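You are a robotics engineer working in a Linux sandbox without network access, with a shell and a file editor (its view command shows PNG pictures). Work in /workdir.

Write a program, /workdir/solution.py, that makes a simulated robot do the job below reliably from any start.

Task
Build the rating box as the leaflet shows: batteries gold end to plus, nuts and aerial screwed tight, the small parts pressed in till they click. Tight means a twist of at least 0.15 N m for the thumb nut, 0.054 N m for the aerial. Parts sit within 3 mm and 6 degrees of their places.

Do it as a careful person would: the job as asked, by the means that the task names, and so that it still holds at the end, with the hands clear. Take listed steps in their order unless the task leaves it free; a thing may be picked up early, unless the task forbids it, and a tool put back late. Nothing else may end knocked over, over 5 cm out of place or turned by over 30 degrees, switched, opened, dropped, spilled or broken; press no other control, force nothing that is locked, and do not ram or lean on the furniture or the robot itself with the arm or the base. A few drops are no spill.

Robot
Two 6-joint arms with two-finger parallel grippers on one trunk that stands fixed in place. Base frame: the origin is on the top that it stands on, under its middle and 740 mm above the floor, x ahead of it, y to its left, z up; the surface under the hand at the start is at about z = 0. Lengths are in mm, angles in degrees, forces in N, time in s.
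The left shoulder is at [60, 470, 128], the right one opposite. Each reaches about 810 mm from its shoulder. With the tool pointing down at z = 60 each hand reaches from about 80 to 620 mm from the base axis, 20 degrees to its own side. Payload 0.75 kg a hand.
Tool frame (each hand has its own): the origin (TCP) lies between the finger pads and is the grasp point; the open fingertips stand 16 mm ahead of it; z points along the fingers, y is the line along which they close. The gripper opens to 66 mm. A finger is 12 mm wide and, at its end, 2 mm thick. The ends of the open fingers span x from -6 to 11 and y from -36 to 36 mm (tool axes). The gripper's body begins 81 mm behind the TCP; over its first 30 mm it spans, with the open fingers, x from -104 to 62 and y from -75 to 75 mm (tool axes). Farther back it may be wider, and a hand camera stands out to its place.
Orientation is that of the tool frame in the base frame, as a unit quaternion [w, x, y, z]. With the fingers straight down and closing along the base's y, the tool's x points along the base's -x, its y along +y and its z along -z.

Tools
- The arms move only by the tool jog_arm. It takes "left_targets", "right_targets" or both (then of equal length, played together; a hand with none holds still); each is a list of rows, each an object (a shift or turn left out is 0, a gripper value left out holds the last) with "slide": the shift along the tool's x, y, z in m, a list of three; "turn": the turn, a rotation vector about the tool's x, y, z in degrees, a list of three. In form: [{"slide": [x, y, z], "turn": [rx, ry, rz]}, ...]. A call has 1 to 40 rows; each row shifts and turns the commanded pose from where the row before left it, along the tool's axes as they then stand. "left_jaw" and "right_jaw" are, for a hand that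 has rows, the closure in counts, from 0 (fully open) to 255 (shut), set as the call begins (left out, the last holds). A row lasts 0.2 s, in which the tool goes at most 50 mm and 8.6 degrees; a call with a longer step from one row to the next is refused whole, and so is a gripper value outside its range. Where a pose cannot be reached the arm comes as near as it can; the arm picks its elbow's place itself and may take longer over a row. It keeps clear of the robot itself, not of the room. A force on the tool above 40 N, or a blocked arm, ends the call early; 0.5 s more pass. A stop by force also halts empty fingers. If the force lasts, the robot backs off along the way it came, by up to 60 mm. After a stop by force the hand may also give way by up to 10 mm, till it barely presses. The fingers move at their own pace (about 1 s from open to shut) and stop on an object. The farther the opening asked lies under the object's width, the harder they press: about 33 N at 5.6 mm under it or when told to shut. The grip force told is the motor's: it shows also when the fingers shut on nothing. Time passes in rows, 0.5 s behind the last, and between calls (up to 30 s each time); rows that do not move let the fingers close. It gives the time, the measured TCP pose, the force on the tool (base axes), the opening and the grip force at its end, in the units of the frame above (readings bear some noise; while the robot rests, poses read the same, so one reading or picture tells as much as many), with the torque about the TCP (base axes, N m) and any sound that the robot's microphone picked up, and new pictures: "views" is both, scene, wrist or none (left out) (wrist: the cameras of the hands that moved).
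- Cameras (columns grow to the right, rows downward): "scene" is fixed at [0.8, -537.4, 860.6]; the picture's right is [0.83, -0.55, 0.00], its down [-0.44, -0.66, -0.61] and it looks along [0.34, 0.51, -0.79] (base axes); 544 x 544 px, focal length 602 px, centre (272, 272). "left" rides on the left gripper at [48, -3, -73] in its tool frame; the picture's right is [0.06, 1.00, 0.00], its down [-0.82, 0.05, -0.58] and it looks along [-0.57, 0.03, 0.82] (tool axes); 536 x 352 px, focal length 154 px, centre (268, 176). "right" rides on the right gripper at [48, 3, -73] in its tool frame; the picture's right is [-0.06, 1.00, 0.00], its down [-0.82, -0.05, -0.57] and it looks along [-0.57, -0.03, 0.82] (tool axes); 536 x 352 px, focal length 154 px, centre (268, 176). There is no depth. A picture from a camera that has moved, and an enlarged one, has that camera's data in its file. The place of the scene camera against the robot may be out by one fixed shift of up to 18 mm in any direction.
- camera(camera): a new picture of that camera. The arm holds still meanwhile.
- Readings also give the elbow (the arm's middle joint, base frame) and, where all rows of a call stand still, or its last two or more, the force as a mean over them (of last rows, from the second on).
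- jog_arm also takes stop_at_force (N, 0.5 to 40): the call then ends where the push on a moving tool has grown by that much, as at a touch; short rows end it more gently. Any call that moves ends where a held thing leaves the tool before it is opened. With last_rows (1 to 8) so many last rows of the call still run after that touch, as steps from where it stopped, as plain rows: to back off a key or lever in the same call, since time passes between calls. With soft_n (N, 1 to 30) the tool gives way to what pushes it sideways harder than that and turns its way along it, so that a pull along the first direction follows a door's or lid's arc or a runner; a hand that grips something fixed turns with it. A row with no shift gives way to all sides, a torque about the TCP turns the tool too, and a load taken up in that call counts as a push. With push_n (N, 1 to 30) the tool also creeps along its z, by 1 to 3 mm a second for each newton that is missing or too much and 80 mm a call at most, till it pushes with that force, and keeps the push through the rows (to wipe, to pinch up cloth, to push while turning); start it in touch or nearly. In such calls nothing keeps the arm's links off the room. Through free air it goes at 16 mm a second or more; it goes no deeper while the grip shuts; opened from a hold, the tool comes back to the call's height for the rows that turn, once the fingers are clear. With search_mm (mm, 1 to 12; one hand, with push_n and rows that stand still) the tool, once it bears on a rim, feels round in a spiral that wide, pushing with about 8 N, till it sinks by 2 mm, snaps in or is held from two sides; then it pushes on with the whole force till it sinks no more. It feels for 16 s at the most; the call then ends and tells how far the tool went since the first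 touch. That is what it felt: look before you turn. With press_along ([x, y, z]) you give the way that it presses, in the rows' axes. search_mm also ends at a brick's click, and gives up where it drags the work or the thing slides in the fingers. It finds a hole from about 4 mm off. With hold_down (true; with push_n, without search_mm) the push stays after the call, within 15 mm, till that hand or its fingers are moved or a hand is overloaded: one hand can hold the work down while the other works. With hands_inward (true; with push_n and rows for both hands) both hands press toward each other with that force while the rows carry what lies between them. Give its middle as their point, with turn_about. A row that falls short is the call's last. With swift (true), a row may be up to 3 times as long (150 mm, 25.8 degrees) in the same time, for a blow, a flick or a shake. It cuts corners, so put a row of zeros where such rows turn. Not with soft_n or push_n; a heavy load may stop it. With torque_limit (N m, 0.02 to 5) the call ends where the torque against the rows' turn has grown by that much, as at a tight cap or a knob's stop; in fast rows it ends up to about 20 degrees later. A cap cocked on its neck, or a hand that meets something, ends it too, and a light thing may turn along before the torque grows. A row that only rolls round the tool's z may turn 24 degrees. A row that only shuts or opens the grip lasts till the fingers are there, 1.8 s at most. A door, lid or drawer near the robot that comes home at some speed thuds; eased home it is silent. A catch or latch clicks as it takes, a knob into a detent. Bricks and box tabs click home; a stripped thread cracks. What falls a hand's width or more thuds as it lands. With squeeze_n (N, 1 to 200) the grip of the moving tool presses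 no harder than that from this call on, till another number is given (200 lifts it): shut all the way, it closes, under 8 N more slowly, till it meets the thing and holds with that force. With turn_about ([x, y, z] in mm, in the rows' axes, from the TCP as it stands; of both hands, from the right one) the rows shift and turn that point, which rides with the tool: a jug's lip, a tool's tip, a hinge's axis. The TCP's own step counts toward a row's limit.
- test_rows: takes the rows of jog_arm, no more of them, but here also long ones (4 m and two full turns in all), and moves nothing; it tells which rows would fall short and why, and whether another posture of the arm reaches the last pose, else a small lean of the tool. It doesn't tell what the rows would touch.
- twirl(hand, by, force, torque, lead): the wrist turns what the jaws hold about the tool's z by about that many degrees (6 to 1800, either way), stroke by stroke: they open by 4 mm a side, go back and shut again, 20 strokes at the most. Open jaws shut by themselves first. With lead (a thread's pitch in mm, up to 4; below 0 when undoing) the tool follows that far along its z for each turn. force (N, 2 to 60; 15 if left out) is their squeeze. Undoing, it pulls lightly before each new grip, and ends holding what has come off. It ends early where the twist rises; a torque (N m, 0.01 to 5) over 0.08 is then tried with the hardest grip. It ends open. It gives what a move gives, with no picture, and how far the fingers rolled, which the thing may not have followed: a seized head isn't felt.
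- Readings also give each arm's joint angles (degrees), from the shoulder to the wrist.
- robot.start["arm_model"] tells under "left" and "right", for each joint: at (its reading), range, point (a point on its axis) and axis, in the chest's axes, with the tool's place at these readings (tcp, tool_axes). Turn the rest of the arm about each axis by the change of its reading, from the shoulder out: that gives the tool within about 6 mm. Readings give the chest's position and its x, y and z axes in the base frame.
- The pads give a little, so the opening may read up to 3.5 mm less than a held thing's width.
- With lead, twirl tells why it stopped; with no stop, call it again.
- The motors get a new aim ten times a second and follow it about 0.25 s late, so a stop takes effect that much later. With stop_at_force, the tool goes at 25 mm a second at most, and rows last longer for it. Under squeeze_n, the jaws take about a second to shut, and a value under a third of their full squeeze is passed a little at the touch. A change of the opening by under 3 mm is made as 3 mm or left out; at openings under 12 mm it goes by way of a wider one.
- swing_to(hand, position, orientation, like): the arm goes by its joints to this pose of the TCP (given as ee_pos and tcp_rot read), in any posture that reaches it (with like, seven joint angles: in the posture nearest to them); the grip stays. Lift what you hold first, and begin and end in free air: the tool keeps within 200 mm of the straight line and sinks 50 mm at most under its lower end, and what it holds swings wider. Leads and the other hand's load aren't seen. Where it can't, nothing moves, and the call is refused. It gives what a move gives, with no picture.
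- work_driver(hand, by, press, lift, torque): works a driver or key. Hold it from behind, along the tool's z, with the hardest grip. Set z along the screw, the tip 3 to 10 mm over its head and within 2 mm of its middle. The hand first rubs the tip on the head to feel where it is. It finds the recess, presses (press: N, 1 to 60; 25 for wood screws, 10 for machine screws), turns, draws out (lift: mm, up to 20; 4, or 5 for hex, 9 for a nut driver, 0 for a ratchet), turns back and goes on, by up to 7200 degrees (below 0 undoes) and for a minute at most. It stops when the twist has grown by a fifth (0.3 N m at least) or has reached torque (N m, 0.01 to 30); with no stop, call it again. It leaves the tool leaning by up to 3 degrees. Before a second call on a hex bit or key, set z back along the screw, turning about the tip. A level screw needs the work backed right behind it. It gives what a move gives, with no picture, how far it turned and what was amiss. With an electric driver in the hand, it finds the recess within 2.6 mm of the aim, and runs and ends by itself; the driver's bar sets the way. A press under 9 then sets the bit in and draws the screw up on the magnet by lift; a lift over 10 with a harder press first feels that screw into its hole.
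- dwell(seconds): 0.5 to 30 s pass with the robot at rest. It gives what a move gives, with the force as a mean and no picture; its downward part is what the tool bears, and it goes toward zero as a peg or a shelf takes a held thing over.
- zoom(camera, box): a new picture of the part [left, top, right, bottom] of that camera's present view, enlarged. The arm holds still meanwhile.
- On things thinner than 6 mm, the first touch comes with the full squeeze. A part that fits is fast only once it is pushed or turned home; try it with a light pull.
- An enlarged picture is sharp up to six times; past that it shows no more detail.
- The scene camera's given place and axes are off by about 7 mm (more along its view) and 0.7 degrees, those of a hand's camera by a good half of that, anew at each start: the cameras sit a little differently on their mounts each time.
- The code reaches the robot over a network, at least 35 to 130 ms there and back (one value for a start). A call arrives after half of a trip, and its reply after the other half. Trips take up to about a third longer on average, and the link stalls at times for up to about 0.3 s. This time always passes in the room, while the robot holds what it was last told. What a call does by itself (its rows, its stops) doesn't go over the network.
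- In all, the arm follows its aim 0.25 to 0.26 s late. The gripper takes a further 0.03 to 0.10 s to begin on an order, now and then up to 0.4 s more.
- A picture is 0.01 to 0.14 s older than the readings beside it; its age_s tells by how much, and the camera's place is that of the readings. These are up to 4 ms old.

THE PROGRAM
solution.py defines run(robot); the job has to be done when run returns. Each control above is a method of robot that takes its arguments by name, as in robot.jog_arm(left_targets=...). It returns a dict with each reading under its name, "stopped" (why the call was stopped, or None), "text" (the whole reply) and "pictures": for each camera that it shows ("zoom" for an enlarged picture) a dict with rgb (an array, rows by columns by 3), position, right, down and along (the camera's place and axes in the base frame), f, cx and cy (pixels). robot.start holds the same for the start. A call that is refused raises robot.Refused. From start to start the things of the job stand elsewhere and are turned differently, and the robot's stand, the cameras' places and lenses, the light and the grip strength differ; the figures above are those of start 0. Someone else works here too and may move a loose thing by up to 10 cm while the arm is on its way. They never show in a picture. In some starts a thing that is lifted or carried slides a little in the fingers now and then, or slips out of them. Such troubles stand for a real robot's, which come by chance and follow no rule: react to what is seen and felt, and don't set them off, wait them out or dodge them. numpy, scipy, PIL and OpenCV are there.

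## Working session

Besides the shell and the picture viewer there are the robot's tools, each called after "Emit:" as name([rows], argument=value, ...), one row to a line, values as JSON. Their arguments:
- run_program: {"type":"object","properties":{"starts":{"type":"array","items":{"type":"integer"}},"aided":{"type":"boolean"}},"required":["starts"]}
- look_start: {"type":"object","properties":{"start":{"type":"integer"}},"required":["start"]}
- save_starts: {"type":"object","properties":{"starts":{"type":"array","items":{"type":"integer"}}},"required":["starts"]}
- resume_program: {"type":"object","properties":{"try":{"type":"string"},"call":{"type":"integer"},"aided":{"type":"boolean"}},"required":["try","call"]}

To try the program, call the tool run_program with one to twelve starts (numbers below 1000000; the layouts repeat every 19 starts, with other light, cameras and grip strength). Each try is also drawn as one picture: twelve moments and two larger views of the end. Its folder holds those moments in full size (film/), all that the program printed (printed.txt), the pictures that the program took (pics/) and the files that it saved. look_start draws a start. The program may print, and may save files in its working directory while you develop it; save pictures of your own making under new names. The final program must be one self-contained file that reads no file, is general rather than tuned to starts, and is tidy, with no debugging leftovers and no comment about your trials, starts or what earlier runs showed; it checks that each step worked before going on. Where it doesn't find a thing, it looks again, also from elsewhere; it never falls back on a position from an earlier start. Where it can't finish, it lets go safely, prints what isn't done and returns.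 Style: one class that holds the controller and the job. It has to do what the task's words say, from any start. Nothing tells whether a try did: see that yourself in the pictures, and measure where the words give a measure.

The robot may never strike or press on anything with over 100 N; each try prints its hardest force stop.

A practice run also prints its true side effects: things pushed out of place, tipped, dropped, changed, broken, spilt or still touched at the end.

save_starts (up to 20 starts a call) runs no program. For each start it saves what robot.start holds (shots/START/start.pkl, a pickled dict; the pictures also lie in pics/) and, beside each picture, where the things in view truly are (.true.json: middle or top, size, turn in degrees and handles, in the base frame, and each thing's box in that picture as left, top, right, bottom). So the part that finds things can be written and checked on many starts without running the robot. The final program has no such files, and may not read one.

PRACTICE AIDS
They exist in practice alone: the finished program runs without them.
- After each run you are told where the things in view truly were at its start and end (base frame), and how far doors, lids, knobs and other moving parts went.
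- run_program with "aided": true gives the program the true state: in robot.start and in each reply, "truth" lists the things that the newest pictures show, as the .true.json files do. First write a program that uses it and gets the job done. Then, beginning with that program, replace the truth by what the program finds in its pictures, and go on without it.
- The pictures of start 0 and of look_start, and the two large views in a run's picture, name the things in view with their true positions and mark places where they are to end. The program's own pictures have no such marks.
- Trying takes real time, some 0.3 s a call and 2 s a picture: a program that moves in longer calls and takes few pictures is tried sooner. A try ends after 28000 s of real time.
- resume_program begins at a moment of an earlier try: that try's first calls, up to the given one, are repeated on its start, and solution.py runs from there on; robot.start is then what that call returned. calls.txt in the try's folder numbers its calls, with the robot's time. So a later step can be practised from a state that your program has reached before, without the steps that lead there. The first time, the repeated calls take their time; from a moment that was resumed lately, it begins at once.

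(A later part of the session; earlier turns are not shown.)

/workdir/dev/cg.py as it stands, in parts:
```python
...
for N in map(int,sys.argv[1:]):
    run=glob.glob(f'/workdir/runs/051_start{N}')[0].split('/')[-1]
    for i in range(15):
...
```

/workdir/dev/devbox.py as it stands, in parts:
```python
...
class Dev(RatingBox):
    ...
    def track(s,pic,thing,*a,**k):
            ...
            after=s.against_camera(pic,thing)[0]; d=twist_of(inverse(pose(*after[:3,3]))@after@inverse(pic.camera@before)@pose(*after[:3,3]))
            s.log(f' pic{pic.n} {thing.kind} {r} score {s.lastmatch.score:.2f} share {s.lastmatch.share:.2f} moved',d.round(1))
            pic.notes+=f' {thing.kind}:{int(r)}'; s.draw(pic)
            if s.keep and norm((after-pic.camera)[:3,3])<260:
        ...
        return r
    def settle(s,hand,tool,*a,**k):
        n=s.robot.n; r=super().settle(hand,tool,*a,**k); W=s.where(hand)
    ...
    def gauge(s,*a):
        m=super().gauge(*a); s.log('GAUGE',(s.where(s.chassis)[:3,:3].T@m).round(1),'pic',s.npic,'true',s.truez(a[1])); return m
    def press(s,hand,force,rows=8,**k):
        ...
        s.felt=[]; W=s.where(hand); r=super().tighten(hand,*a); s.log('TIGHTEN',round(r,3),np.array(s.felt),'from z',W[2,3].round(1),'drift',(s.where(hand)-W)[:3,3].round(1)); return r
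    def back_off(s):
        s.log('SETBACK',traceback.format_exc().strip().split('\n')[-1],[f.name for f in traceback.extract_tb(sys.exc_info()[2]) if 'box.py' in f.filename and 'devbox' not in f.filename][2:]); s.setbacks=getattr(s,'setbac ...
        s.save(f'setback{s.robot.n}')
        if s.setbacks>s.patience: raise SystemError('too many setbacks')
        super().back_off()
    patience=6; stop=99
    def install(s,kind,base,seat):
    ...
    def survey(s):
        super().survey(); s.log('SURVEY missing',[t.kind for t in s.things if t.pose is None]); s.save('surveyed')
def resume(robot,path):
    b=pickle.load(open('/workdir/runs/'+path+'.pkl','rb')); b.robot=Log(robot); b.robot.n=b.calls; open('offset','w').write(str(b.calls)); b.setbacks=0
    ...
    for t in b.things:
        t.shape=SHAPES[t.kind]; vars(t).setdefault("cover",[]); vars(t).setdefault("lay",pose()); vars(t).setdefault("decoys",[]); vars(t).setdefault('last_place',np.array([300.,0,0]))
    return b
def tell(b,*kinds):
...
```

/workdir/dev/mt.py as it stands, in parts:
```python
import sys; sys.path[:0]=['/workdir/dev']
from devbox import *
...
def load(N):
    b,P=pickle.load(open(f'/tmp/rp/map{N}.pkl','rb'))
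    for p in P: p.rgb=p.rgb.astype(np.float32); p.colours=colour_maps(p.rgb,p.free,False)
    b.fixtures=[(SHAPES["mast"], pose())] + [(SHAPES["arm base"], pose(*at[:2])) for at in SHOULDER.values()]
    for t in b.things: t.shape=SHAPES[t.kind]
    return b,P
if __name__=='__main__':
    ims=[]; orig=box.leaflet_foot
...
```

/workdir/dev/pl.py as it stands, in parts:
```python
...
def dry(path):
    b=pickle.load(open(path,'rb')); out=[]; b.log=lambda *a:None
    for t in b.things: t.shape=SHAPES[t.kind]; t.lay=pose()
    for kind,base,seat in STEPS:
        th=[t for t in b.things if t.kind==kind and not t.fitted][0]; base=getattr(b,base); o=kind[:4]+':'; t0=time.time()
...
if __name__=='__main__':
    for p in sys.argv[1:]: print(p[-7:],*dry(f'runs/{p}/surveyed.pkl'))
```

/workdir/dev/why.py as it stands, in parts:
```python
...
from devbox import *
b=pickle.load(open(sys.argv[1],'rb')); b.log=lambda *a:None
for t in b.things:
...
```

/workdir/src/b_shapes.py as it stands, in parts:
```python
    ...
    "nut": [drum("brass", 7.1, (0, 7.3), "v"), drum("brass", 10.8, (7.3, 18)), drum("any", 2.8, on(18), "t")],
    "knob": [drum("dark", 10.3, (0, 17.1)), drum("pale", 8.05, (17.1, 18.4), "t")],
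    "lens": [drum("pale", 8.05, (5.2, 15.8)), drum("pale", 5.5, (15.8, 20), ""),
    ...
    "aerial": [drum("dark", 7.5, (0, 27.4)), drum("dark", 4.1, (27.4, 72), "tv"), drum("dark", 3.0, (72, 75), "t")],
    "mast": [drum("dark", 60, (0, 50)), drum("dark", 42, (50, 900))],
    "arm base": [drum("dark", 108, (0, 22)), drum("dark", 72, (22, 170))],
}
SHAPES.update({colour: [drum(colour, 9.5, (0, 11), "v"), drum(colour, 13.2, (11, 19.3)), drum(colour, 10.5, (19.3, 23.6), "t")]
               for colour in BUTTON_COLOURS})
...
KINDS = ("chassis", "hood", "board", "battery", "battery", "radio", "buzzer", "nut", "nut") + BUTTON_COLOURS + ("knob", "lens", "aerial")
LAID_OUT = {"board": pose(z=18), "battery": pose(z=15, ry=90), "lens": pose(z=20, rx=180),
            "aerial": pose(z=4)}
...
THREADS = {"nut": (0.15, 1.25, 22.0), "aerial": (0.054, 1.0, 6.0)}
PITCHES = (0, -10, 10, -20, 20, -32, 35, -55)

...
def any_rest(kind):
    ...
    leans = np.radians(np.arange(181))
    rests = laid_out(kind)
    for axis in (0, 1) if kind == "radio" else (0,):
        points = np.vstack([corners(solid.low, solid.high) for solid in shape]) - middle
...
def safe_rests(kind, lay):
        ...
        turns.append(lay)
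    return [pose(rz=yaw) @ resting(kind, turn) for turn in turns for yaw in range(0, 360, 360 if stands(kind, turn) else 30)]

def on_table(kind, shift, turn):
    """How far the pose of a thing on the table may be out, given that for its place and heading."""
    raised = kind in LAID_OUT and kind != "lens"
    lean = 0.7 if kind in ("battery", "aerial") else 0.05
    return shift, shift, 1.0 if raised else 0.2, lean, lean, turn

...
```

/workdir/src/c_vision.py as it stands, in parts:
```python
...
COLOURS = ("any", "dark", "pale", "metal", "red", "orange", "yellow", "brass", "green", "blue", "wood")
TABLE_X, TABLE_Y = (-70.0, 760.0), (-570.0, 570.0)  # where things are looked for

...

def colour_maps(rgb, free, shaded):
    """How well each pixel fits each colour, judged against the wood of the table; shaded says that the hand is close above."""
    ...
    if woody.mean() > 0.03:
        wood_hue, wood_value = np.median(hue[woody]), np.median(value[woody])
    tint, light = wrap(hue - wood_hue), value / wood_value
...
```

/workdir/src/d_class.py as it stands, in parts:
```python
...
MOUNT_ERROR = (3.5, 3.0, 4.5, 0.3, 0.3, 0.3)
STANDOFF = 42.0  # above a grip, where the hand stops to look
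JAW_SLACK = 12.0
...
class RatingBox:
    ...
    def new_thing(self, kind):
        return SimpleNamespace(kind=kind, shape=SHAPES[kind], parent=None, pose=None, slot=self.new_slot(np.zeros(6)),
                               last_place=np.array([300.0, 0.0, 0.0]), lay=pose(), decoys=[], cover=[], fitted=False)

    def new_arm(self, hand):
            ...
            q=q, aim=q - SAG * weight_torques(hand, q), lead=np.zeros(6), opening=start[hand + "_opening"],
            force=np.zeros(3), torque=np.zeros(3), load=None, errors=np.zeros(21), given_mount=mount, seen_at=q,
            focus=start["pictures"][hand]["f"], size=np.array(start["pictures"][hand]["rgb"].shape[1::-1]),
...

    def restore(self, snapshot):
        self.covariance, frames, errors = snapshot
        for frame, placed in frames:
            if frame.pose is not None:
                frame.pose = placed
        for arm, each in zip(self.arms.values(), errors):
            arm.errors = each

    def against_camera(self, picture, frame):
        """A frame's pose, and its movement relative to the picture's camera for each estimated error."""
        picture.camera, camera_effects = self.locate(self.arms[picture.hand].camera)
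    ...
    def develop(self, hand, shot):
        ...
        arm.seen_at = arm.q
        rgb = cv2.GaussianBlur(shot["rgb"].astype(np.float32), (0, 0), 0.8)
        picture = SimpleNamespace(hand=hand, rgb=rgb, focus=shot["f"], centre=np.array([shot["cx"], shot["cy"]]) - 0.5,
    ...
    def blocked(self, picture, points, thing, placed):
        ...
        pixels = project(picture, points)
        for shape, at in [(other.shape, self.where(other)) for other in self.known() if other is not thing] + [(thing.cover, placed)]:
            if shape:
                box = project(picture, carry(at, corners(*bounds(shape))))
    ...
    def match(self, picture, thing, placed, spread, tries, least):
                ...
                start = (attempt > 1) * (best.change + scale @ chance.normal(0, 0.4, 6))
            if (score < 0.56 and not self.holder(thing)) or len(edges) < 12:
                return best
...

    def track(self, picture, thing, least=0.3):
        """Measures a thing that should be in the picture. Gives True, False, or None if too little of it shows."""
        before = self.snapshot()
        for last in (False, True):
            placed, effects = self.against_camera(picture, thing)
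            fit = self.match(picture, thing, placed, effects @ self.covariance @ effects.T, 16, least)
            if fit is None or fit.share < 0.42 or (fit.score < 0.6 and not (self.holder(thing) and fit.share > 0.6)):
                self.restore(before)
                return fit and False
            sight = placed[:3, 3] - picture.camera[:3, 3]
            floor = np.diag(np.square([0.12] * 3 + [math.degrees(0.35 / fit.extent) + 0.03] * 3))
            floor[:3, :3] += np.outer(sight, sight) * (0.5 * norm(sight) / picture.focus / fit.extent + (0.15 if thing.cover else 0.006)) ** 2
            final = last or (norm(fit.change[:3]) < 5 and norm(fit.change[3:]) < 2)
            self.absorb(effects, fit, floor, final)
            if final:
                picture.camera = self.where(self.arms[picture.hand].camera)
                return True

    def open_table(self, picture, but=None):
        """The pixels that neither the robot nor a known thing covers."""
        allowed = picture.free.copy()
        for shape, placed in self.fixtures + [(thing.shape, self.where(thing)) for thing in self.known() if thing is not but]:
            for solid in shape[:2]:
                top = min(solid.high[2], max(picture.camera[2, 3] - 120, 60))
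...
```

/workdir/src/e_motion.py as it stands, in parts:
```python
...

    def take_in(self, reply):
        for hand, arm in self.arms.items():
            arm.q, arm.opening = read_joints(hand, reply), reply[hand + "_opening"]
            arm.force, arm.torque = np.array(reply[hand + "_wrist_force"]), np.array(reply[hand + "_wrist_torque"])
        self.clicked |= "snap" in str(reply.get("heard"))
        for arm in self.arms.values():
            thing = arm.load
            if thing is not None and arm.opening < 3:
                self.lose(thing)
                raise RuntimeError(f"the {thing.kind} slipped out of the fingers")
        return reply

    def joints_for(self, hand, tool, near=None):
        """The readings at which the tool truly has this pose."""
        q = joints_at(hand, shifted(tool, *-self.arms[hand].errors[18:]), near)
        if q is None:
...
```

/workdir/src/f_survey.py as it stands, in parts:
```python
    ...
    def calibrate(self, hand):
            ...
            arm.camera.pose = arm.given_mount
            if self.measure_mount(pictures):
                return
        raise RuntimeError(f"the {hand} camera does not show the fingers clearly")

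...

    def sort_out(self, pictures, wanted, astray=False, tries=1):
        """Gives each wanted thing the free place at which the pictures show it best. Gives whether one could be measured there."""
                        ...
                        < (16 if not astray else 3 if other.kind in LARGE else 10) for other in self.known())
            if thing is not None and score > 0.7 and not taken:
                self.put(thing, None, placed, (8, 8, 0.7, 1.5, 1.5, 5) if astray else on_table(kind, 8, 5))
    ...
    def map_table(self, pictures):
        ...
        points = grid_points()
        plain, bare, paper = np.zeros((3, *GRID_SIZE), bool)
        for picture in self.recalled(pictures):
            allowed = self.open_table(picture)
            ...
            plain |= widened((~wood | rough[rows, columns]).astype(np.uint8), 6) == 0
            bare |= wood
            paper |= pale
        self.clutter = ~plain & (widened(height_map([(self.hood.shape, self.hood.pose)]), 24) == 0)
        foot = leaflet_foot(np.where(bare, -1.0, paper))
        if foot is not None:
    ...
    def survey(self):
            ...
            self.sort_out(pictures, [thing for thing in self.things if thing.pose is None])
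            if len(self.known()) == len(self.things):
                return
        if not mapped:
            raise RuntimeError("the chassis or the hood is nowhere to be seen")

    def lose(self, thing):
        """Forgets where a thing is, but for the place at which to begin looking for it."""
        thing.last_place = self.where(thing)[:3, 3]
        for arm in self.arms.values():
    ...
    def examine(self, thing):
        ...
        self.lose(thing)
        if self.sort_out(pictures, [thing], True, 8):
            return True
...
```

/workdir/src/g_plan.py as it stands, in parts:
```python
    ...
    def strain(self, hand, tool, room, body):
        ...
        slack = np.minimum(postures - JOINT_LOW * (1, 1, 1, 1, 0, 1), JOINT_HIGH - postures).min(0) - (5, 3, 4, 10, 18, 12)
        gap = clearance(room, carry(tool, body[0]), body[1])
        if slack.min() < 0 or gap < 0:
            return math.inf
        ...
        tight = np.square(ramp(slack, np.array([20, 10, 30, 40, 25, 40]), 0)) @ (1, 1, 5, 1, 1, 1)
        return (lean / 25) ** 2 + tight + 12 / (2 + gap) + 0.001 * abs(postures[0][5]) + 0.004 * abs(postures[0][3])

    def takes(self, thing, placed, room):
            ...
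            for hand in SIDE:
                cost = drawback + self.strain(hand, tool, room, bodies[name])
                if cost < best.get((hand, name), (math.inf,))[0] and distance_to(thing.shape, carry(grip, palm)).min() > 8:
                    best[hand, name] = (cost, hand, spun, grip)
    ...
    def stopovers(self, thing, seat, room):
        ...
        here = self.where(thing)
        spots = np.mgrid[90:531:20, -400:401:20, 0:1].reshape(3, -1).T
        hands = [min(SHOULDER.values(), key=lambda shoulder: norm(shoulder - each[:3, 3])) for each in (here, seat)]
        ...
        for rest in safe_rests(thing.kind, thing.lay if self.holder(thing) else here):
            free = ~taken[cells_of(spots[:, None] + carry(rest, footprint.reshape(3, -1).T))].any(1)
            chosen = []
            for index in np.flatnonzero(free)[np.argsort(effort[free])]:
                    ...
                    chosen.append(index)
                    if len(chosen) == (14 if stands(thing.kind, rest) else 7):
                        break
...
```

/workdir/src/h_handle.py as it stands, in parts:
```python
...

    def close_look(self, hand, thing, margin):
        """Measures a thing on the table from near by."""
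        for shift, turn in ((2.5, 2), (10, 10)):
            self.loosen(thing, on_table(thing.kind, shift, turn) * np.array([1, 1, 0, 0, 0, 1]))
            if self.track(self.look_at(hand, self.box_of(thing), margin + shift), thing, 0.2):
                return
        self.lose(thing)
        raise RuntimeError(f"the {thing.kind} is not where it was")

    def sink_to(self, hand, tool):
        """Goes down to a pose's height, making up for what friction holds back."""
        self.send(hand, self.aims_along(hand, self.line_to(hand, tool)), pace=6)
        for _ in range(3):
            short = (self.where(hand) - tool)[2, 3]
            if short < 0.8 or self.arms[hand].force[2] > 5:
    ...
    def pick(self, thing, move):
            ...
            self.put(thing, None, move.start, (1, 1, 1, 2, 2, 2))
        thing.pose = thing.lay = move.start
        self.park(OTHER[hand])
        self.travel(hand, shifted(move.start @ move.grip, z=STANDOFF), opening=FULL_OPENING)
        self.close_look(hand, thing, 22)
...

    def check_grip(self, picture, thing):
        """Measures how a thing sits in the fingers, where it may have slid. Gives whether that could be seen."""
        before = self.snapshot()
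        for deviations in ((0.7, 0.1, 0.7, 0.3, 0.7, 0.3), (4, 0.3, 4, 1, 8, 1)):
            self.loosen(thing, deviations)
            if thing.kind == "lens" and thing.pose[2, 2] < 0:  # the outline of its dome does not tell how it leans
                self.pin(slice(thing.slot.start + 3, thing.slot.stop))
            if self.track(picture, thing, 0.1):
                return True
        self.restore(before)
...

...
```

```bash
cd /workdir; cat > /tmp/e1.py <<'E'
import sys; sys.path[:0]=['/workdir/dev']
from ed import *
B,C,D,M,F,G,H,I='b_shapes.py c_vision.py d_class.py e_motion.py f_survey.py g_plan.py h_handle.py i_job.py'.split()
# 1 closed box
sub(B,'''    "mast": [drum("dark", 60, (0, 50)), drum("dark", 42, (50, 900))],
    "arm base": [drum("dark", 108, (0, 22)), drum("dark", 72, (22, 170))],
}
''','''    "mast": [drum("dark", 52, (0, 55)), drum("dark", 35, (55, 900))],
    "arm base": [drum("dark", 104, (0, 20)), drum("dark", 67, (20, 80)), drum("dark", 50, (80, 170))],
}
SHAPES["closed box"] = ([block("pale", (-167.2, 167.2), (-28.1, 28.1), (0, ROOF), "tbv"), block("dark", (-172, 172), (-36, 36), (-DECK, 0))]
                        + SHAPES["hood"][1:] + [drum("metal", 3.0, (ROOF, 54.9), "v", (x, 0)) for x in STUDS])
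''')
sub(D,'for solid in shape[:2]:','for solid in shape[:3]:')
sub(D,'''        for shape, at in [(other.shape, self.where(other)) for other in self.known() if other is not thing] + [(thing.cover, placed)]:
''','''        others = [other for other in self.known() if other is not thing and not (thing.fitted and other is thing.parent)]
        for shape, at in [(other.shape, self.where(other)) for other in others] + [(thing.cover, placed)]:
''')
sub(H,'''                thing.fitted = True
                return
            if norm(miss[:2]) > 4 or thing.kind not in CLICKING or not force:
                break
            self.thumb(hand, thing, base, seat, force)
''','''                thing.fitted = True
                if thing is self.hood:
                    thing.shape = SHAPES["closed box"]
                return
            if norm(miss[:2]) > 4 or thing.kind not in CLICKING or not force:
                break
            self.thumb(hand, thing, force)
            self.put(thing, base, seat, JUST_SET)
''')
sub(H,'def thumb(self, hand, thing, base, seat, force):','def thumb(self, hand, thing, force):')
sub(D,'STANDOFF = 42.0','JUST_SET = (0.5, 0.5, 2.0, 2.0, 2.0, 1.0)  # how far from its seat a small part may be when it is let go\nSTANDOFF = 42.0')
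sub(I,'if thing is self.hood else (0.5, 0.5, 2, 2, 2, 1))','if thing is self.hood else JUST_SET)')
sub(H,'''            if stopped:
                break
            self.send(hand, [joints_at''','''            if stopped or arm.opening < opening - 14:
                break
            self.send(hand, [joints_at''')
# 2 acceptance, colours
sub(D,'if (score < 0.56 and not self.holder(thing))','if (score < (0.5 if tries > 1 else 0.56) and not self.holder(thing))')
method(D,'track','''
    def track(self, picture, thing, least=0.3):
        """Measures a thing that should be in the picture.

        Gives the share of its edges that fit, 0 if it is not there, or None if too little of it shows.
        """
        before = self.snapshot()
        for last in (False, True):
            placed, effects = self.against_camera(picture, thing)
            fit = self.match(picture, thing, placed, effects @ self.covariance @ effects.T, 16, least)
            if fit is None or fit.share < (0.42 if fit.score > 0.6 else 0.6 if self.holder(thing) else 0.78):
                self.restore(before)
                return fit and 0.0
            sight = placed[:3, 3] - picture.camera[:3, 3]
            floor = np.diag(np.square([0.12] * 3 + [math.degrees(0.35 / fit.extent) + 0.03] * 3))
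            floor[:3, :3] += np.outer(sight, sight) * (0.5 * norm(sight) / picture.focus / fit.extent + (0.15 if thing.cover else 0.006)) ** 2
            final = last or (norm(fit.change[:3]) < 5 and norm(fit.change[3:]) < 2)
            self.absorb(effects, fit, floor, final)
            if final:
                picture.camera = self.where(self.arms[picture.hand].camera)
                return fit.share
''')
method(D,'restore','''
    def restore(self, snapshot):
        covariance, frames, errors = snapshot
        self.covariance = covariance.copy()
        for frame, placed in frames:
            if frame.pose is not None:
                frame.pose = placed
        for arm, each in zip(self.arms.values(), errors):
            arm.errors = each.copy()
''')
sub(H,'if self.track(picture, base, 0.05) is not False:','if self.track(picture, base, 0.05) != 0:')
sub(C,'wood_hue, wood_value = np.median(hue[woody]), np.median(value[woody])','wood_hue, wood_value = np.clip(np.median(hue[woody]), 27, 36), np.median(value[woody])')
sub(B,'drum("pale", 8.05, (17.1, 18.4), "t")','drum("metal", 8.05, (17.1, 18.4), "t")')
sub(C,'''def colour_maps(''','''def red_gain(rgb):
    """The factor on red that takes a camera's colour cast out, from a picture of mostly bare table."""
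    return np.clip(WOOD_REDNESS / np.median(rgb[..., 0] / (rgb[..., 1] + 0.5)), 0.92, 1.08)


def colour_maps(''')
sub(C,'TABLE_X, TABLE_Y =','WOOD_REDNESS = 1.36  # red against green\nTABLE_X, TABLE_Y =')
sub(D,'cv2.GaussianBlur(shot["rgb"].astype(np.float32), (0, 0), 0.8)','cv2.GaussianBlur(shot["rgb"] * np.float32([arm.red_gain, 1, 1]), (0, 0), 0.8)')
sub(D,'given_mount=mount, seen_at=q,','given_mount=mount, seen_at=q, red_gain=1.0,')
sub(F,'''            if self.measure_mount(pictures):
''','''            if self.measure_mount(pictures):
                arm.red_gain = red_gain(pictures[1][0].rgb[:150, 130:-130])
''')
# 3 leaflet
sub(F,'''        plain, bare, paper = np.zeros((3, *GRID_SIZE), bool)
''','''        plain, bare, paper = np.zeros((3, *GRID_SIZE), bool)
''')
sub(F,'''            bare |= wood
''','''            bare |= wood & ~pale
''')
# 4 losses
method(M,'take_in','''
    def take_in(self, reply):
        """Keeps a reply's readings and what was heard, and notices when a held thing is gone."""
        for hand, arm in self.arms.items():
            arm.q, arm.opening = read_joints(hand, reply), reply[hand + "_opening"]
            arm.force, arm.torque = np.array(reply[hand + "_wrist_force"]), np.array(reply[hand + "_wrist_torque"])
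        heard = str(reply.get("heard"))
        self.clicked = (self.clicked or "snap" in heard) and "pop" not in heard
        for hand, arm in self.arms.items():
            thing = arm.load
            if thing is not None and (arm.opening < 3 or f"({hand} hand): the held thing left" in str(reply["stopped"])):
                self.lose(thing)
                raise RuntimeError(f"the {thing.kind} slipped out of the fingers")
        return reply
''')
# 5 no pull
method(M,'relax','''
    def relax(self, hand, keep=0.0):
        """Aims the arm at where it stands, so that it presses down with only this force and stays there when friction stops holding it."""
        arm = self.arms[hand]
        arm.lead = np.zeros(6)
        for _ in range(3):
            self.send(hand, [self.bearing(hand, (0, 0, keep))], pace=10, rest=2)
            if norm(arm.force - (0, 0, keep)) < 4 + keep / 2:
                return
            arm.aim = self.bearing(hand, arm.force, arm.torque)
''')
sub(H,'''        above = shifted(self.where(hand), z=30)
        self.relax(hand)
''','''        above = shifted(self.where(hand), z=30)
        self.relax(hand, 5 * (parent is not None and thing.kind in CLICKING))  # a light pull would undo the click
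''')
# 6 grip check
method(H,'check_grip','''
    def check_grip(self, picture, thing):
        """Measures how a thing sits in the fingers: much as before, unless it fits clearly better as having slid."""
        before = self.snapshot()
        options = [(0.0, before)]
        for handicap, deviations in ((0.0, (0.7, 0.1, 0.7, 0.3, 0.7, 0.3)), (0.08, (4, 0.3, 4, 1, 11, 1))):
            self.loosen(thing, deviations)
            if thing.kind == "lens" and thing.pose[2, 2] < 0:  # the outline of its dome does not tell how it leans
                self.pin(slice(thing.slot.start + 3, thing.slot.stop))
            options.append((handicap - (self.track(picture, thing, 0.1) or 0), self.snapshot()))
            self.restore(before)
        self.restore(cheapest(options)[1])
''')
sub(H,'''        miss = self.offset(thing, base, seat)[0]
        self.restore(before)
        return miss
''','''        miss, lean = self.offset(thing, base, seat)
        self.restore(before)
        return miss, lean
''')
sub(H,'''            miss = np.zeros(3) if self.clicked else self.gauge(hand, thing, base, seat)
            return miss, miss[2] < min((rim + rest) / 2, rim - 2.5) and norm(miss[:2]) < 4
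''','''            miss, lean = (np.zeros(3), 0) if self.clicked else self.gauge(hand, thing, base, seat)
            return miss, -3 < miss[2] < min((rim + rest) / 2, rim - 2.5) and norm(miss[:2]) < 4 and lean < 9
''')
sub(H,'"""Sees how far a thing is from its seat while it is pressed and the arm flexes; the estimate stays as it is."""','"""Sees the offset and lean of a thing while it is pressed and the arm flexes; the estimate stays as it is."""')
# 8
sub(B,'PITCHES = (0, -10, 10, -20, 20, -32, 35, -55)','PITCHES = (0, -10, 10, -15, 15, -20, 20, -26, -32, 35, -44, -55)')
method(H,'close_look','''
    def close_look(self, hand, thing, margin):
        """Measures a thing on the table from near by, unless other things hide it from there."""
        before = self.snapshot()
        for shift, turn in ((2.5, 2), (10, 10)):
            self.loosen(thing, on_table(thing.kind, shift, turn) * np.array([1, 1, 0, 0, 0, 1]))
            picture = self.look_at(hand, self.box_of(thing), margin + shift)
            if self.track(picture, thing, 0.2):
                return
        self.restore(before)
        if self.track(picture, thing, 0.2 if thing.kind in LARGE else 0.6) == 0:
            self.lose(thing)
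            raise RuntimeError(f"the {thing.kind} is not where it was")
''')
# 9
sub(B,'''    return [pose(rz=yaw) @ resting(kind, turn) for turn in turns for yaw in range(0, 360, 360 if stands(kind, turn) else 30)]''',
'''    step = 6 if kind == "hood" else 30
    return [pose(rz=yaw) @ resting(kind, turn) for turn in turns for yaw in range(0, 360, 360 if stands(kind, turn) else step)]''')
sub(G,'np.mgrid[90:531:20, -400:401:20, 0:1]','np.mgrid[90:531:10, -400:401:10, 0:1]')
sub(G,'''            free = ~taken[cells_of(spots[:, None] + carry(rest, footprint.reshape(3, -1).T))].any(1)
''','''            covered = 4 * np.unique(np.rint(carry(rest, footprint.reshape(3, -1).T)[:, :2] / 4), axis=0)
            free = ~taken[cells_of(spots[:, None, :2] + covered)].any(1)
''')
sub(G,'(14 if stands(thing.kind, rest) else 7)','(14 if stands(thing.kind, rest) else 3 if thing is self.hood else 7)')
sub(F,'''        self.clutter = ~plain & (widened(height_map([(self.hood.shape, self.hood.pose)]), 24) == 0)
''','''        self.clutter = ~plain
''')
sub(F,'''            if len(self.known()) == len(self.things):
                return
        if not mapped:
            raise RuntimeError("the chassis or the hood is nowhere to be seen")
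''','''            if len(self.known()) == len(self.things):
                break
        if not mapped:
            raise RuntimeError("the chassis or the hood is nowhere to be seen")
        for thing in self.known():
            if thing.kind not in ON_HOLDERS:
                self.clutter &= widened(height_map([(thing.shape, thing.pose)]), 24 if thing is self.hood else 16) == 0
''')
sub(B,'''LAID_OUT = {''','''ON_HOLDERS = ("board", "battery", "aerial")
LAID_OUT = {''')
sub(B,'''    raised = kind in LAID_OUT and kind != "lens"
''','')
sub(B,'1.0 if raised else 0.2','1.0 if kind in ON_HOLDERS else 0.2')
# 10
sub(G,'''        gap = clearance(room, carry(tool, body[0]), body[1])
''','''        cloud = carry(tool, body[0])
        gap = clearance(room, cloud, body[1])
''')
sub(G,'''        return (lean / 25) ** 2 + tight + 12 / (2 + gap) +''','''        grazing = self.clutter[cells_of(cloud[(cloud[:, 2] < 30) & (body[0][:, 2] < -40)])].any()
        return (lean / 25) ** 2 + tight + 12 / (2 + gap) + 15 * grazing +''')
sub(G,'''                cost = drawback + self.strain(hand, tool, room, bodies[name])
''','''                failures = sum(hand == tried and np.vdot(tool[:3, :3], turned) > 2.9 for tried, turned in thing.attempts)
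                cost = drawback + failures ** 2 + self.strain(hand, tool, room, bodies[name])
''')
sub(D,'decoys=[], cover=[],','decoys=[], attempts=[], cover=[],')
sub(H,'''        thing.pose = thing.lay = move.start
''','''        thing.pose = thing.lay = move.start
        thing.attempts.append((hand, (move.start @ move.grip)[:3, :3]))
''')
sub(I,'''            self.set_down(hand, thing, move.goal)
''','''            self.set_down(hand, thing, move.goal)
            del thing.attempts[-1:]
''')
# 11
sub(B,'''    rests = laid_out(kind)
    for axis in''','''    rests = laid_out(kind) + [resting(kind, pose(rx=130))] * (kind == "lens")
    for axis in''')
sub(F,'def sort_out(self, pictures, wanted, astray=False, tries=1):','def sort_out(self, pictures, wanted, astray=False, tries=1, near=None):')
sub(F,'if thing is not None and score > 0.7 and not taken:','if thing is not None and score > 0.7 and not taken and (near is None or norm(centre - near) < 45):')
sub(F,'self.sort_out(pictures, [thing], True, 8)','self.sort_out(pictures, [thing], True, 8, centre)')
method(I,'back_off','''
    def back_off(self, hand):
        """Lifts a hand clear of whatever it may be touching."""
        self.anchor(hand)
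        if self.where(hand)[2, 3] < 130:
            self.send(hand, self.aims_along(hand, self.line_to(hand, shifted(self.where(hand), z=40))), pace=15)
            self.anchor(hand)
''')
sub(I,'''        for _ in range(14):
            try:
                self.advance(thing, base, seat)
            except (RuntimeError, self.robot.Refused) as setback:
                print(f"{kind}: {setback}")
                self.back_off()
''','''        troubled = []
        for _ in range(14):
            try:
                while troubled:
                    self.back_off(troubled.pop())
                self.advance(thing, base, seat)
            except (RuntimeError, self.robot.Refused) as setback:
                print(f"{kind}: {setback}")
                troubled = list(SIDE)
''')
sub(I,'''        thing = self.arms[hand].load
        try:
            if thing is not None:
                self.put_aside(thing)
        except (RuntimeError, self.robot.Refused):
            if self.holder(thing):
''','''        thing = self.arms[hand].load
        try:
            self.back_off(hand)
            if thing is not None:
                self.put_aside(thing)
        except (RuntimeError, self.robot.Refused):
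            if self.arms[hand].load is not None:
''')
E
python /tmp/e1.py && ./build.sh
python - <<'E'
s=open('/workdir/dev/devbox.py').read()
s=s.replace('''    def back_off(s):
        s.log(''','''    def advance(s,*a):
        try: super().advance(*a)
        except (RuntimeError,s.robot.Refused):
            s.setback(); raise
    def setback(s):
        s.log(''').replace('''        super().back_off()
''','')
s=s.replace("{thing.kind} {r} score","{thing.kind} {bool(r)} score").replace("{int(r)}","{int(bool(r))}")
s=s.replace("m=super().gauge(*a); s.log('GAUGE',(s.where(s.chassis)[:3,:3].T@m).round(1),'pic',s.npic,'true',s.truez(a[1])); return m","m=super().gauge(*a); s.log('GAUGE',(s.where(s.chassis)[:3,:3].T@m[0]).round(1),f'lean {m[1]:.0f} pic',s.npic,'true',s.truez(a[1])); return m")
s=s.replace('''    def settle(s,hand''','''    def check_grip(s,pic,th):
        p=th.pose; super().check_grip(pic,th); d=twist_of(th.pose@inverse(p)); m=carry(th.pose,(0,0,HOLDS[th.kind][0]))-carry(p,(0,0,HOLDS[th.kind][0]))
        if norm(m)>2 or norm(d[3:])>3: s.log('SLID',th.kind,m.round(1),d[3:].round(),'pic',pic.n,'tilt',round(math.degrees(math.acos(min(1,abs(s.where(th)[2,2]))))),'true',[t['tilt'] for t in s.truth if kind_of(t['name'])==th.kind])
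    def settle(s,hand''')
s=s.replace('''def resume(robot,path):''','''def refresh(b):
    b.fixtures[:3]=[(SHAPES["mast"], pose())] + [(SHAPES["arm base"], pose(*at[:2])) for at in SHOULDER.values()]
    for a in b.arms.values(): vars(a).setdefault('red_gain',1.0)
    for t in b.things:
        t.shape=SHAPES['closed box' if t.kind=='hood' and t.fitted else t.kind]; vars(t).setdefault('attempts',[]); vars(t).setdefault("lay",pose())
    return b
def resume(robot,path):''').replace('''        t.shape=SHAPES[t.kind]; vars(t).setdefault("cover"''','''        vars(t).setdefault("cover"''').replace("np.array([300.,0,0]))\n    return b","np.array([300.,0,0]))\n    return refresh(b)")
s=s.replace("s.log('SURVEY missing',","s.log('SURVEY gains',[round(float(a.red_gain),2) for a in s.arms.values()],'leaflet',len(s.fixtures)>3,'missing',")
open('/workdir/dev/devbox.py','w').write(s)
s=open('/workdir/dev/pl.py').read().replace("    for t in b.things: t.shape=SHAPES[t.kind]; t.lay=pose()\n","""    refresh(b)
    for thing in b.known():
        if thing.kind not in ON_HOLDERS: b.clutter &= widened(height_map([(thing.shape, thing.pose)]), 24 if thing is b.hood else 16) == 0
""")
open('/workdir/dev/pl.py','w').write(s)
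s=open('/workdir/dev/why.py').read().replace("b.log=lambda *a:None","b.log=lambda *a:None; refresh(b)").replace("    t.shape=SHAPES[t.kind]\n","")
open('/workdir/dev/why.py','w').write(s)
s=open('/workdir/dev/mt.py').read().replace("    for p in P: p.rgb=p.rgb.astype(np.float32); p.colours","    G={h:red_gain(np.vstack([p.rgb.astype(np.float32) for p in P if p.hand==h])) for h in SIDE}\n    for p in P: p.rgb=p.rgb*np.float32([G[p.hand],1,1]); p.colours")
open('/workdir/dev/mt.py','w').write(s)
E
python dev/mt.py 17 18 12 2 5 6 8 15 16; python dev/mt.py 0 1 3 4 7 9 10 11 13 14;  python dev/mt.py 17 18 12 2 5 6 >/dev/null
```

```text
17 (array([562., 170.]), -3)
18 (array([556.,   0.]), 0)
12 (array([550., -10.]), -3)
2 (array([538.,  20.]), 0)
5 (array([ 508., -120.]), 0)
6 (array([400.,  40.]), -3)
8 (array([544., -20.]), 0)
15 (array([538., 110.]), -3)
16 (array([478., -30.]), 0)
0 (array([568., 110.]), 0)
1 (array([538., -20.]), 0)
3 (array([526.,  20.]), 3)
4 (array([472.,  20.]), 0)
7 (array([580., 150.]), -3)
9 (array([526., -30.]), -3)
10 (array([568., -30.]), 0)
11 (array([526.,  30.]), 0)
13 (array([490., 100.]), -3)
14 (array([574., 150.]), 0)
```

View /workdir/v/a.png

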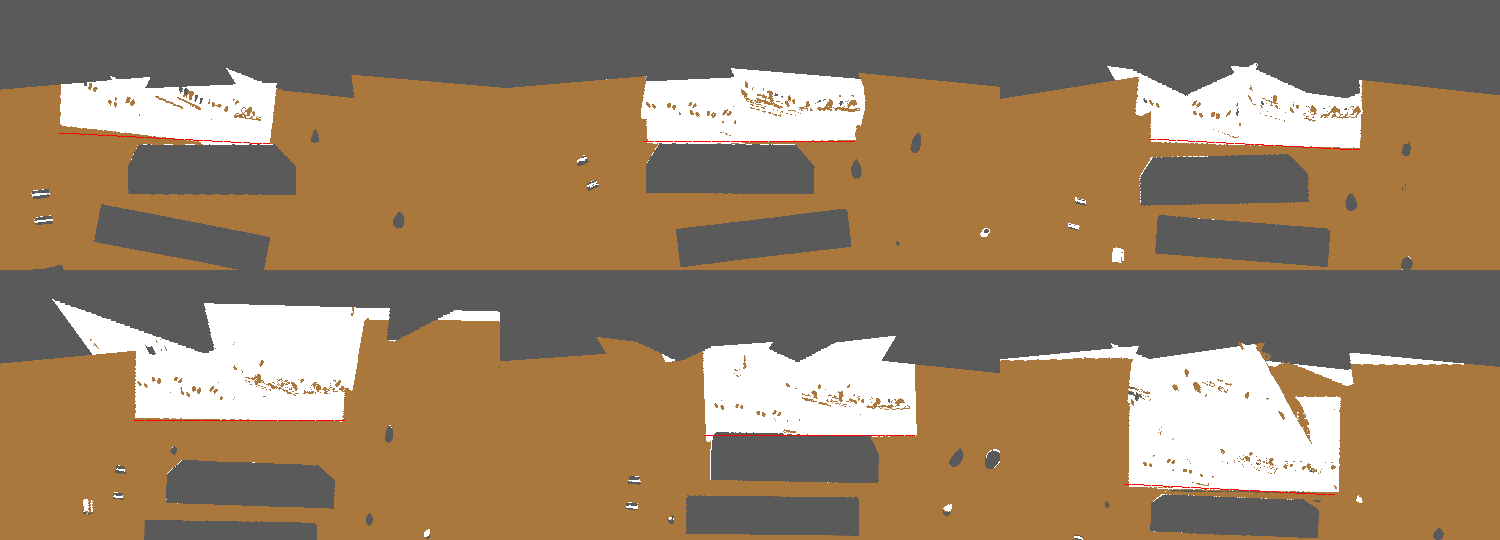

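```bash
cd /workdir; cat > dev/pl3.py <<'E'
import sys; sys.path[:0]=['/workdir/dev']
from pl import *
import mt, glob
def dry2(N,noise=0,seed=0):
    run=f'runs/050_start{N}' if 4<=N<=11 else f'runs/051_start{N}'
    b=pickle.load(open(run+'/surveyed.pkl','rb')); m,P=mt.load(N); m.map_table(P); b.fixtures=m.fixtures; b.clutter=m.clutter
    r=np.random.default_rng(seed)
    for t in b.known(): t.pose=displaced(t.pose,noise*np.array([*r.normal(0,1,2),0,0,0,r.normal(0,.2)]))
    pickle.dump(b,open(f'/tmp/rp/s{N}.pkl','wb')); return dry(f'/tmp/rp/s{N}.pkl'),[t.kind for t in b.things if t.pose is None]
if __name__=='__main__':
    for N in map(int,sys.argv[2:]):
        try: o,miss=dry2(N,float(sys.argv[1]),N+int(time.time())%1000); print(N,*o,miss or '')
        except Exception as e: print(N,'ERR',repr(e))
E
(OMP_NUM_THREADS=1 python dev/pl3.py 0 0 1 2 3 4 5 6 7 8 9 > /tmp/o1 &  OMP_NUM_THREADS=1 python dev/pl3.py 0 10 11 12 13 14 15 16 17 18 > /tmp/o2; wait); cat /tmp/o1 /tmp/o2
```

```text
0 ERR AttributeError("Can't get attribute 'D' on <module '__main__' from '/workdir/dev/pl3.py'>")
1 ERR AttributeError("Can't get attribute 'D' on <module '__main__' from '/workdir/dev/pl3.py'>")
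2 ERR AttributeError("Can't get attribute 'D' on <module '__main__' from '/workdir/dev/pl3.py'>")
3 ERR AttributeError("Can't get attribute 'D' on <module '__main__' from '/workdir/dev/pl3.py'>")
4 ERR AttributeError("Can't get attribute 'D' on <module '__main__' from '/workdir/dev/pl3.py'>")
5 ERR AttributeError("Can't get attribute 'D' on <module '__main__' from '/workdir/dev/pl3.py'>")
6 ERR AttributeError("Can't get attribute 'D' on <module '__main__' from '/workdir/dev/pl3.py'>")
7 ERR AttributeError("Can't get attribute 'D' on <module '__main__' from '/workdir/dev/pl3.py'>")
8 ERR AttributeError("Can't get attribute 'D' on <module '__main__' from '/workdir/dev/pl3.py'>")
9 ERR AttributeError("Can't get attribute 'D' on <module '__main__' from '/workdir/dev/pl3.py'>")
10 ERR AttributeError("Can't get attribute 'D' on <module '__main__' from '/workdir/dev/pl3.py'>")
11 ERR AttributeError("Can't get attribute 'D' on <module '__main__' from '/workdir/dev/pl3.py'>")
12 ERR AttributeError("Can't get attribute 'D' on <module '__main__' from '/workdir/dev/pl3.py'>")
13 ERR AttributeError("Can't get attribute 'D' on <module '__main__' from '/workdir/dev/pl3.py'>")
14 ERR AttributeError("Can't get attribute 'D' on <module '__main__' from '/workdir/dev/pl3.py'>")
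15 ERR AttributeError("Can't get attribute 'D' on <module '__main__' from '/workdir/dev/pl3.py'>")
16 ERR AttributeError("Can't get attribute 'D' on <module '__main__' from '/workdir/dev/pl3.py'>")
17 ERR AttributeError("Can't get attribute 'D' on <module '__main__' from '/workdir/dev/pl3.py'>")
18 ERR AttributeError("Can't get attribute 'D' on <module '__main__' from '/workdir/dev/pl3.py'>")
```

```bash
cd /workdir; sed -i 's/^import mt, glob/import mt, glob; from mt import D/' dev/pl3.py
(OMP_NUM_THREADS=1 python dev/pl3.py 0 0 1 2 3 4 5 6 7 8 9 > /tmp/o1 &  OMP_NUM_THREADS=1 python dev/pl3.py 0 10 11 12 13 14 15 16 17 18 > /tmp/o2; wait); cat /tmp/o1 /tmp/o2
```

```text
0 batt:l1 batt:l1 boar:l2 radi:l3 buzz:r3 hood:l5 nut:l2 nut:r4 red:l2 oran:r3 yell:r2 gree:r2 blue:r2 knob:r7 lens:l5hr1 aeri:r1 
1 batt:l1 batt:l2 boar:l5 radi:l8sr1(3s) buzz:r2 hood:r2 nut:l2 nut:r8sr2(3s) red:r2 oran:r1 yell:r1 gree:r1 blue:r1 knob:r3 lens:r10sl5hr1(2s) aeri:r1 
2 batt:l2 batt:l1 boar:l1 radi:l1 buzz:l3 hood:r1 nut:r2 nut:r7sl2(3s) red:r1 oran:r2 yell:r2 gree:l1 blue:r3 knob:r2 lens:r5hl1 aeri:r6sl1(2s) 
3 batt:l1 batt:l2 boar:l2 radi:l2 buzz:r3 hood:l2 nut:l2 nut:r2 red:r8 oran:r5 yell:r3 gree:l1 blue:l1 knob:l4 lens:l6hr1 aeri:r1 
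4 batt:l1 batt:l1 boar:l2 radi:r3 buzz:l3 hood:l2 nut:l2 nut:r4 red:r1 oran:r2 yell:r3 gree:r2 blue:r1 knob:l2 lens:l6hr1 aeri:r1 
5 batt:l1 batt:l2 boar:l4 radi:r1 buzz:l6 hood:r1 nut:r7sl2(3s) nut:r2 red:r1 oran:r3 yell:r1 gree:r2 blue:r1 knob:r3 lens:l5hr1 aeri:r1 
6 batt:l1 batt:l2 boar:l4 radi:l1 buzz:l3 hood:l2 nut:r3 nut:l8sl2(2s) red:r1 oran:r1 yell:r2 gree:r3 blue:r4 knob:r2 lens:r6hl1 aeri:r6sl1(3s) 
7 batt:l1 batt:l1 boar:l1 radi:l1 buzz:l3 hood:l1 nut:l2 nut:r2 red:r6sl1(3s) oran:r5 yell:r3 gree:r2 blue:l2 knob:r7sl2(3s) lens:l5hr1 aeri:r1 
8 batt:l1 batt:l1 boar:l4 radi:r1 buzz:l5 hood:r1 nut:l2 nut:l7sr2(2s) red:r2 oran:r2 yell:r3 gree:r2 blue:r1 knob:l2 lens:l6hr1 aeri:r1 
9 batt:l1 batt:l1 boar:l3 radi:l3 buzz:r2 hood:l2 nut:l2 nut:r2 red:r1 oran:r2 yell:r1 gree:r2 blue:r1 knob:r3 lens:l6hr1 aeri:r1 
10 batt:l1 batt:l2 boar:l4 radi:l6 buzz:r2 hood:r3 nut:r7sl2(3s) nut:r2 red:r2 oran:r2 yell:r1 gree:r1 blue:r1 knob:r4 lens:r10sl5hr1(3s) aeri:r1 
11 batt:l1 batt:l2 boar:r1 radi:r1 buzz:l7sr2(3s) hood:r1 nut:r7sl2(2s) nut:l7sr2(3s) red:r1 oran:r1 yell:r1 gree:r1 blue:r1 knob:r3 lens:r10sl5hr1(3s) aeri:r1 
12 batt:l1 batt:l1 boar:l2 radi:l2 buzz:l5 hood:l2 nut:l2 nut:r2 red:l2 oran:r3 yell:r2 gree:r2 blue:r1 knob:r8 lens:l5hr1 aeri:r1 
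13 batt:l1 batt:l1 boar:l1 radi:r1 buzz:r2 hood:r2 nut:r7sl2(3s) nut:r2 red:l1 oran:r3 yell:r2 gree:l1 blue:r1 knob:l2 lens:r7hl2 aeri:r1 
14 batt:l1 batt:l1 boar:l5 radi:l1 buzz:l3 hood:l1 nut:l2 nut:l8 red:r6sl1(3s) oran:l6 yell:r7 gree:r5 blue:l3 knob:l2 lens:r6hl1 aeri:r7sl2(3s) 
15 batt:l6sr1(5s) batt:l4 boar:l2 radi:l2 buzz:l14 hood:l7sr1(7s) nut:l7sr2(3s) nut:l2 red:r1 oran:r1 yell:r1 gree:r2 blue:l1 knob:r3 lens:r6hl1 aeri:r6sl1(3s) 
16 batt:l1 batt:l1 boar:l2 radi:r1 buzz:l3 hood:r1 nut:r7sl2(3s) nut:r2 red:r3 oran:r2 yell:r2 gree:r1 blue:r1 knob:l2 lens:l5hr1 aeri:r1 
17 batt:l1 batt:l1 boar:l1 radi:l2 buzz:l3 hood:l2 nut:r7sl2(3s) nut:l3 red:r7sl1(3s) oran:r7sl1(3s) yell:r7 gree:r4 blue:l1 knob:l6 lens:r6hl1 aeri:r4 
18 batt:l6sr1(5s) batt:l4 boar:l2 radi:r2 buzz:l2 hood:l8sr1(6s) nut:l7sr2(2s) nut:r7sl2(2s) red:r1 oran:r2 yell:r1 gree:r2 blue:l1 knob:r2 lens:r5hl1 aeri:r6sl1(2s) 
```

```bash
cd /workdir; cat > solution.py <<'E'
import sys,os; sys.path[:0]=['/workdir/dev']
from devbox import *
def run(robot):
    go(robot,patience=8)
E
cp box.py /tmp/box_052.py
```

```text
(no output)
```

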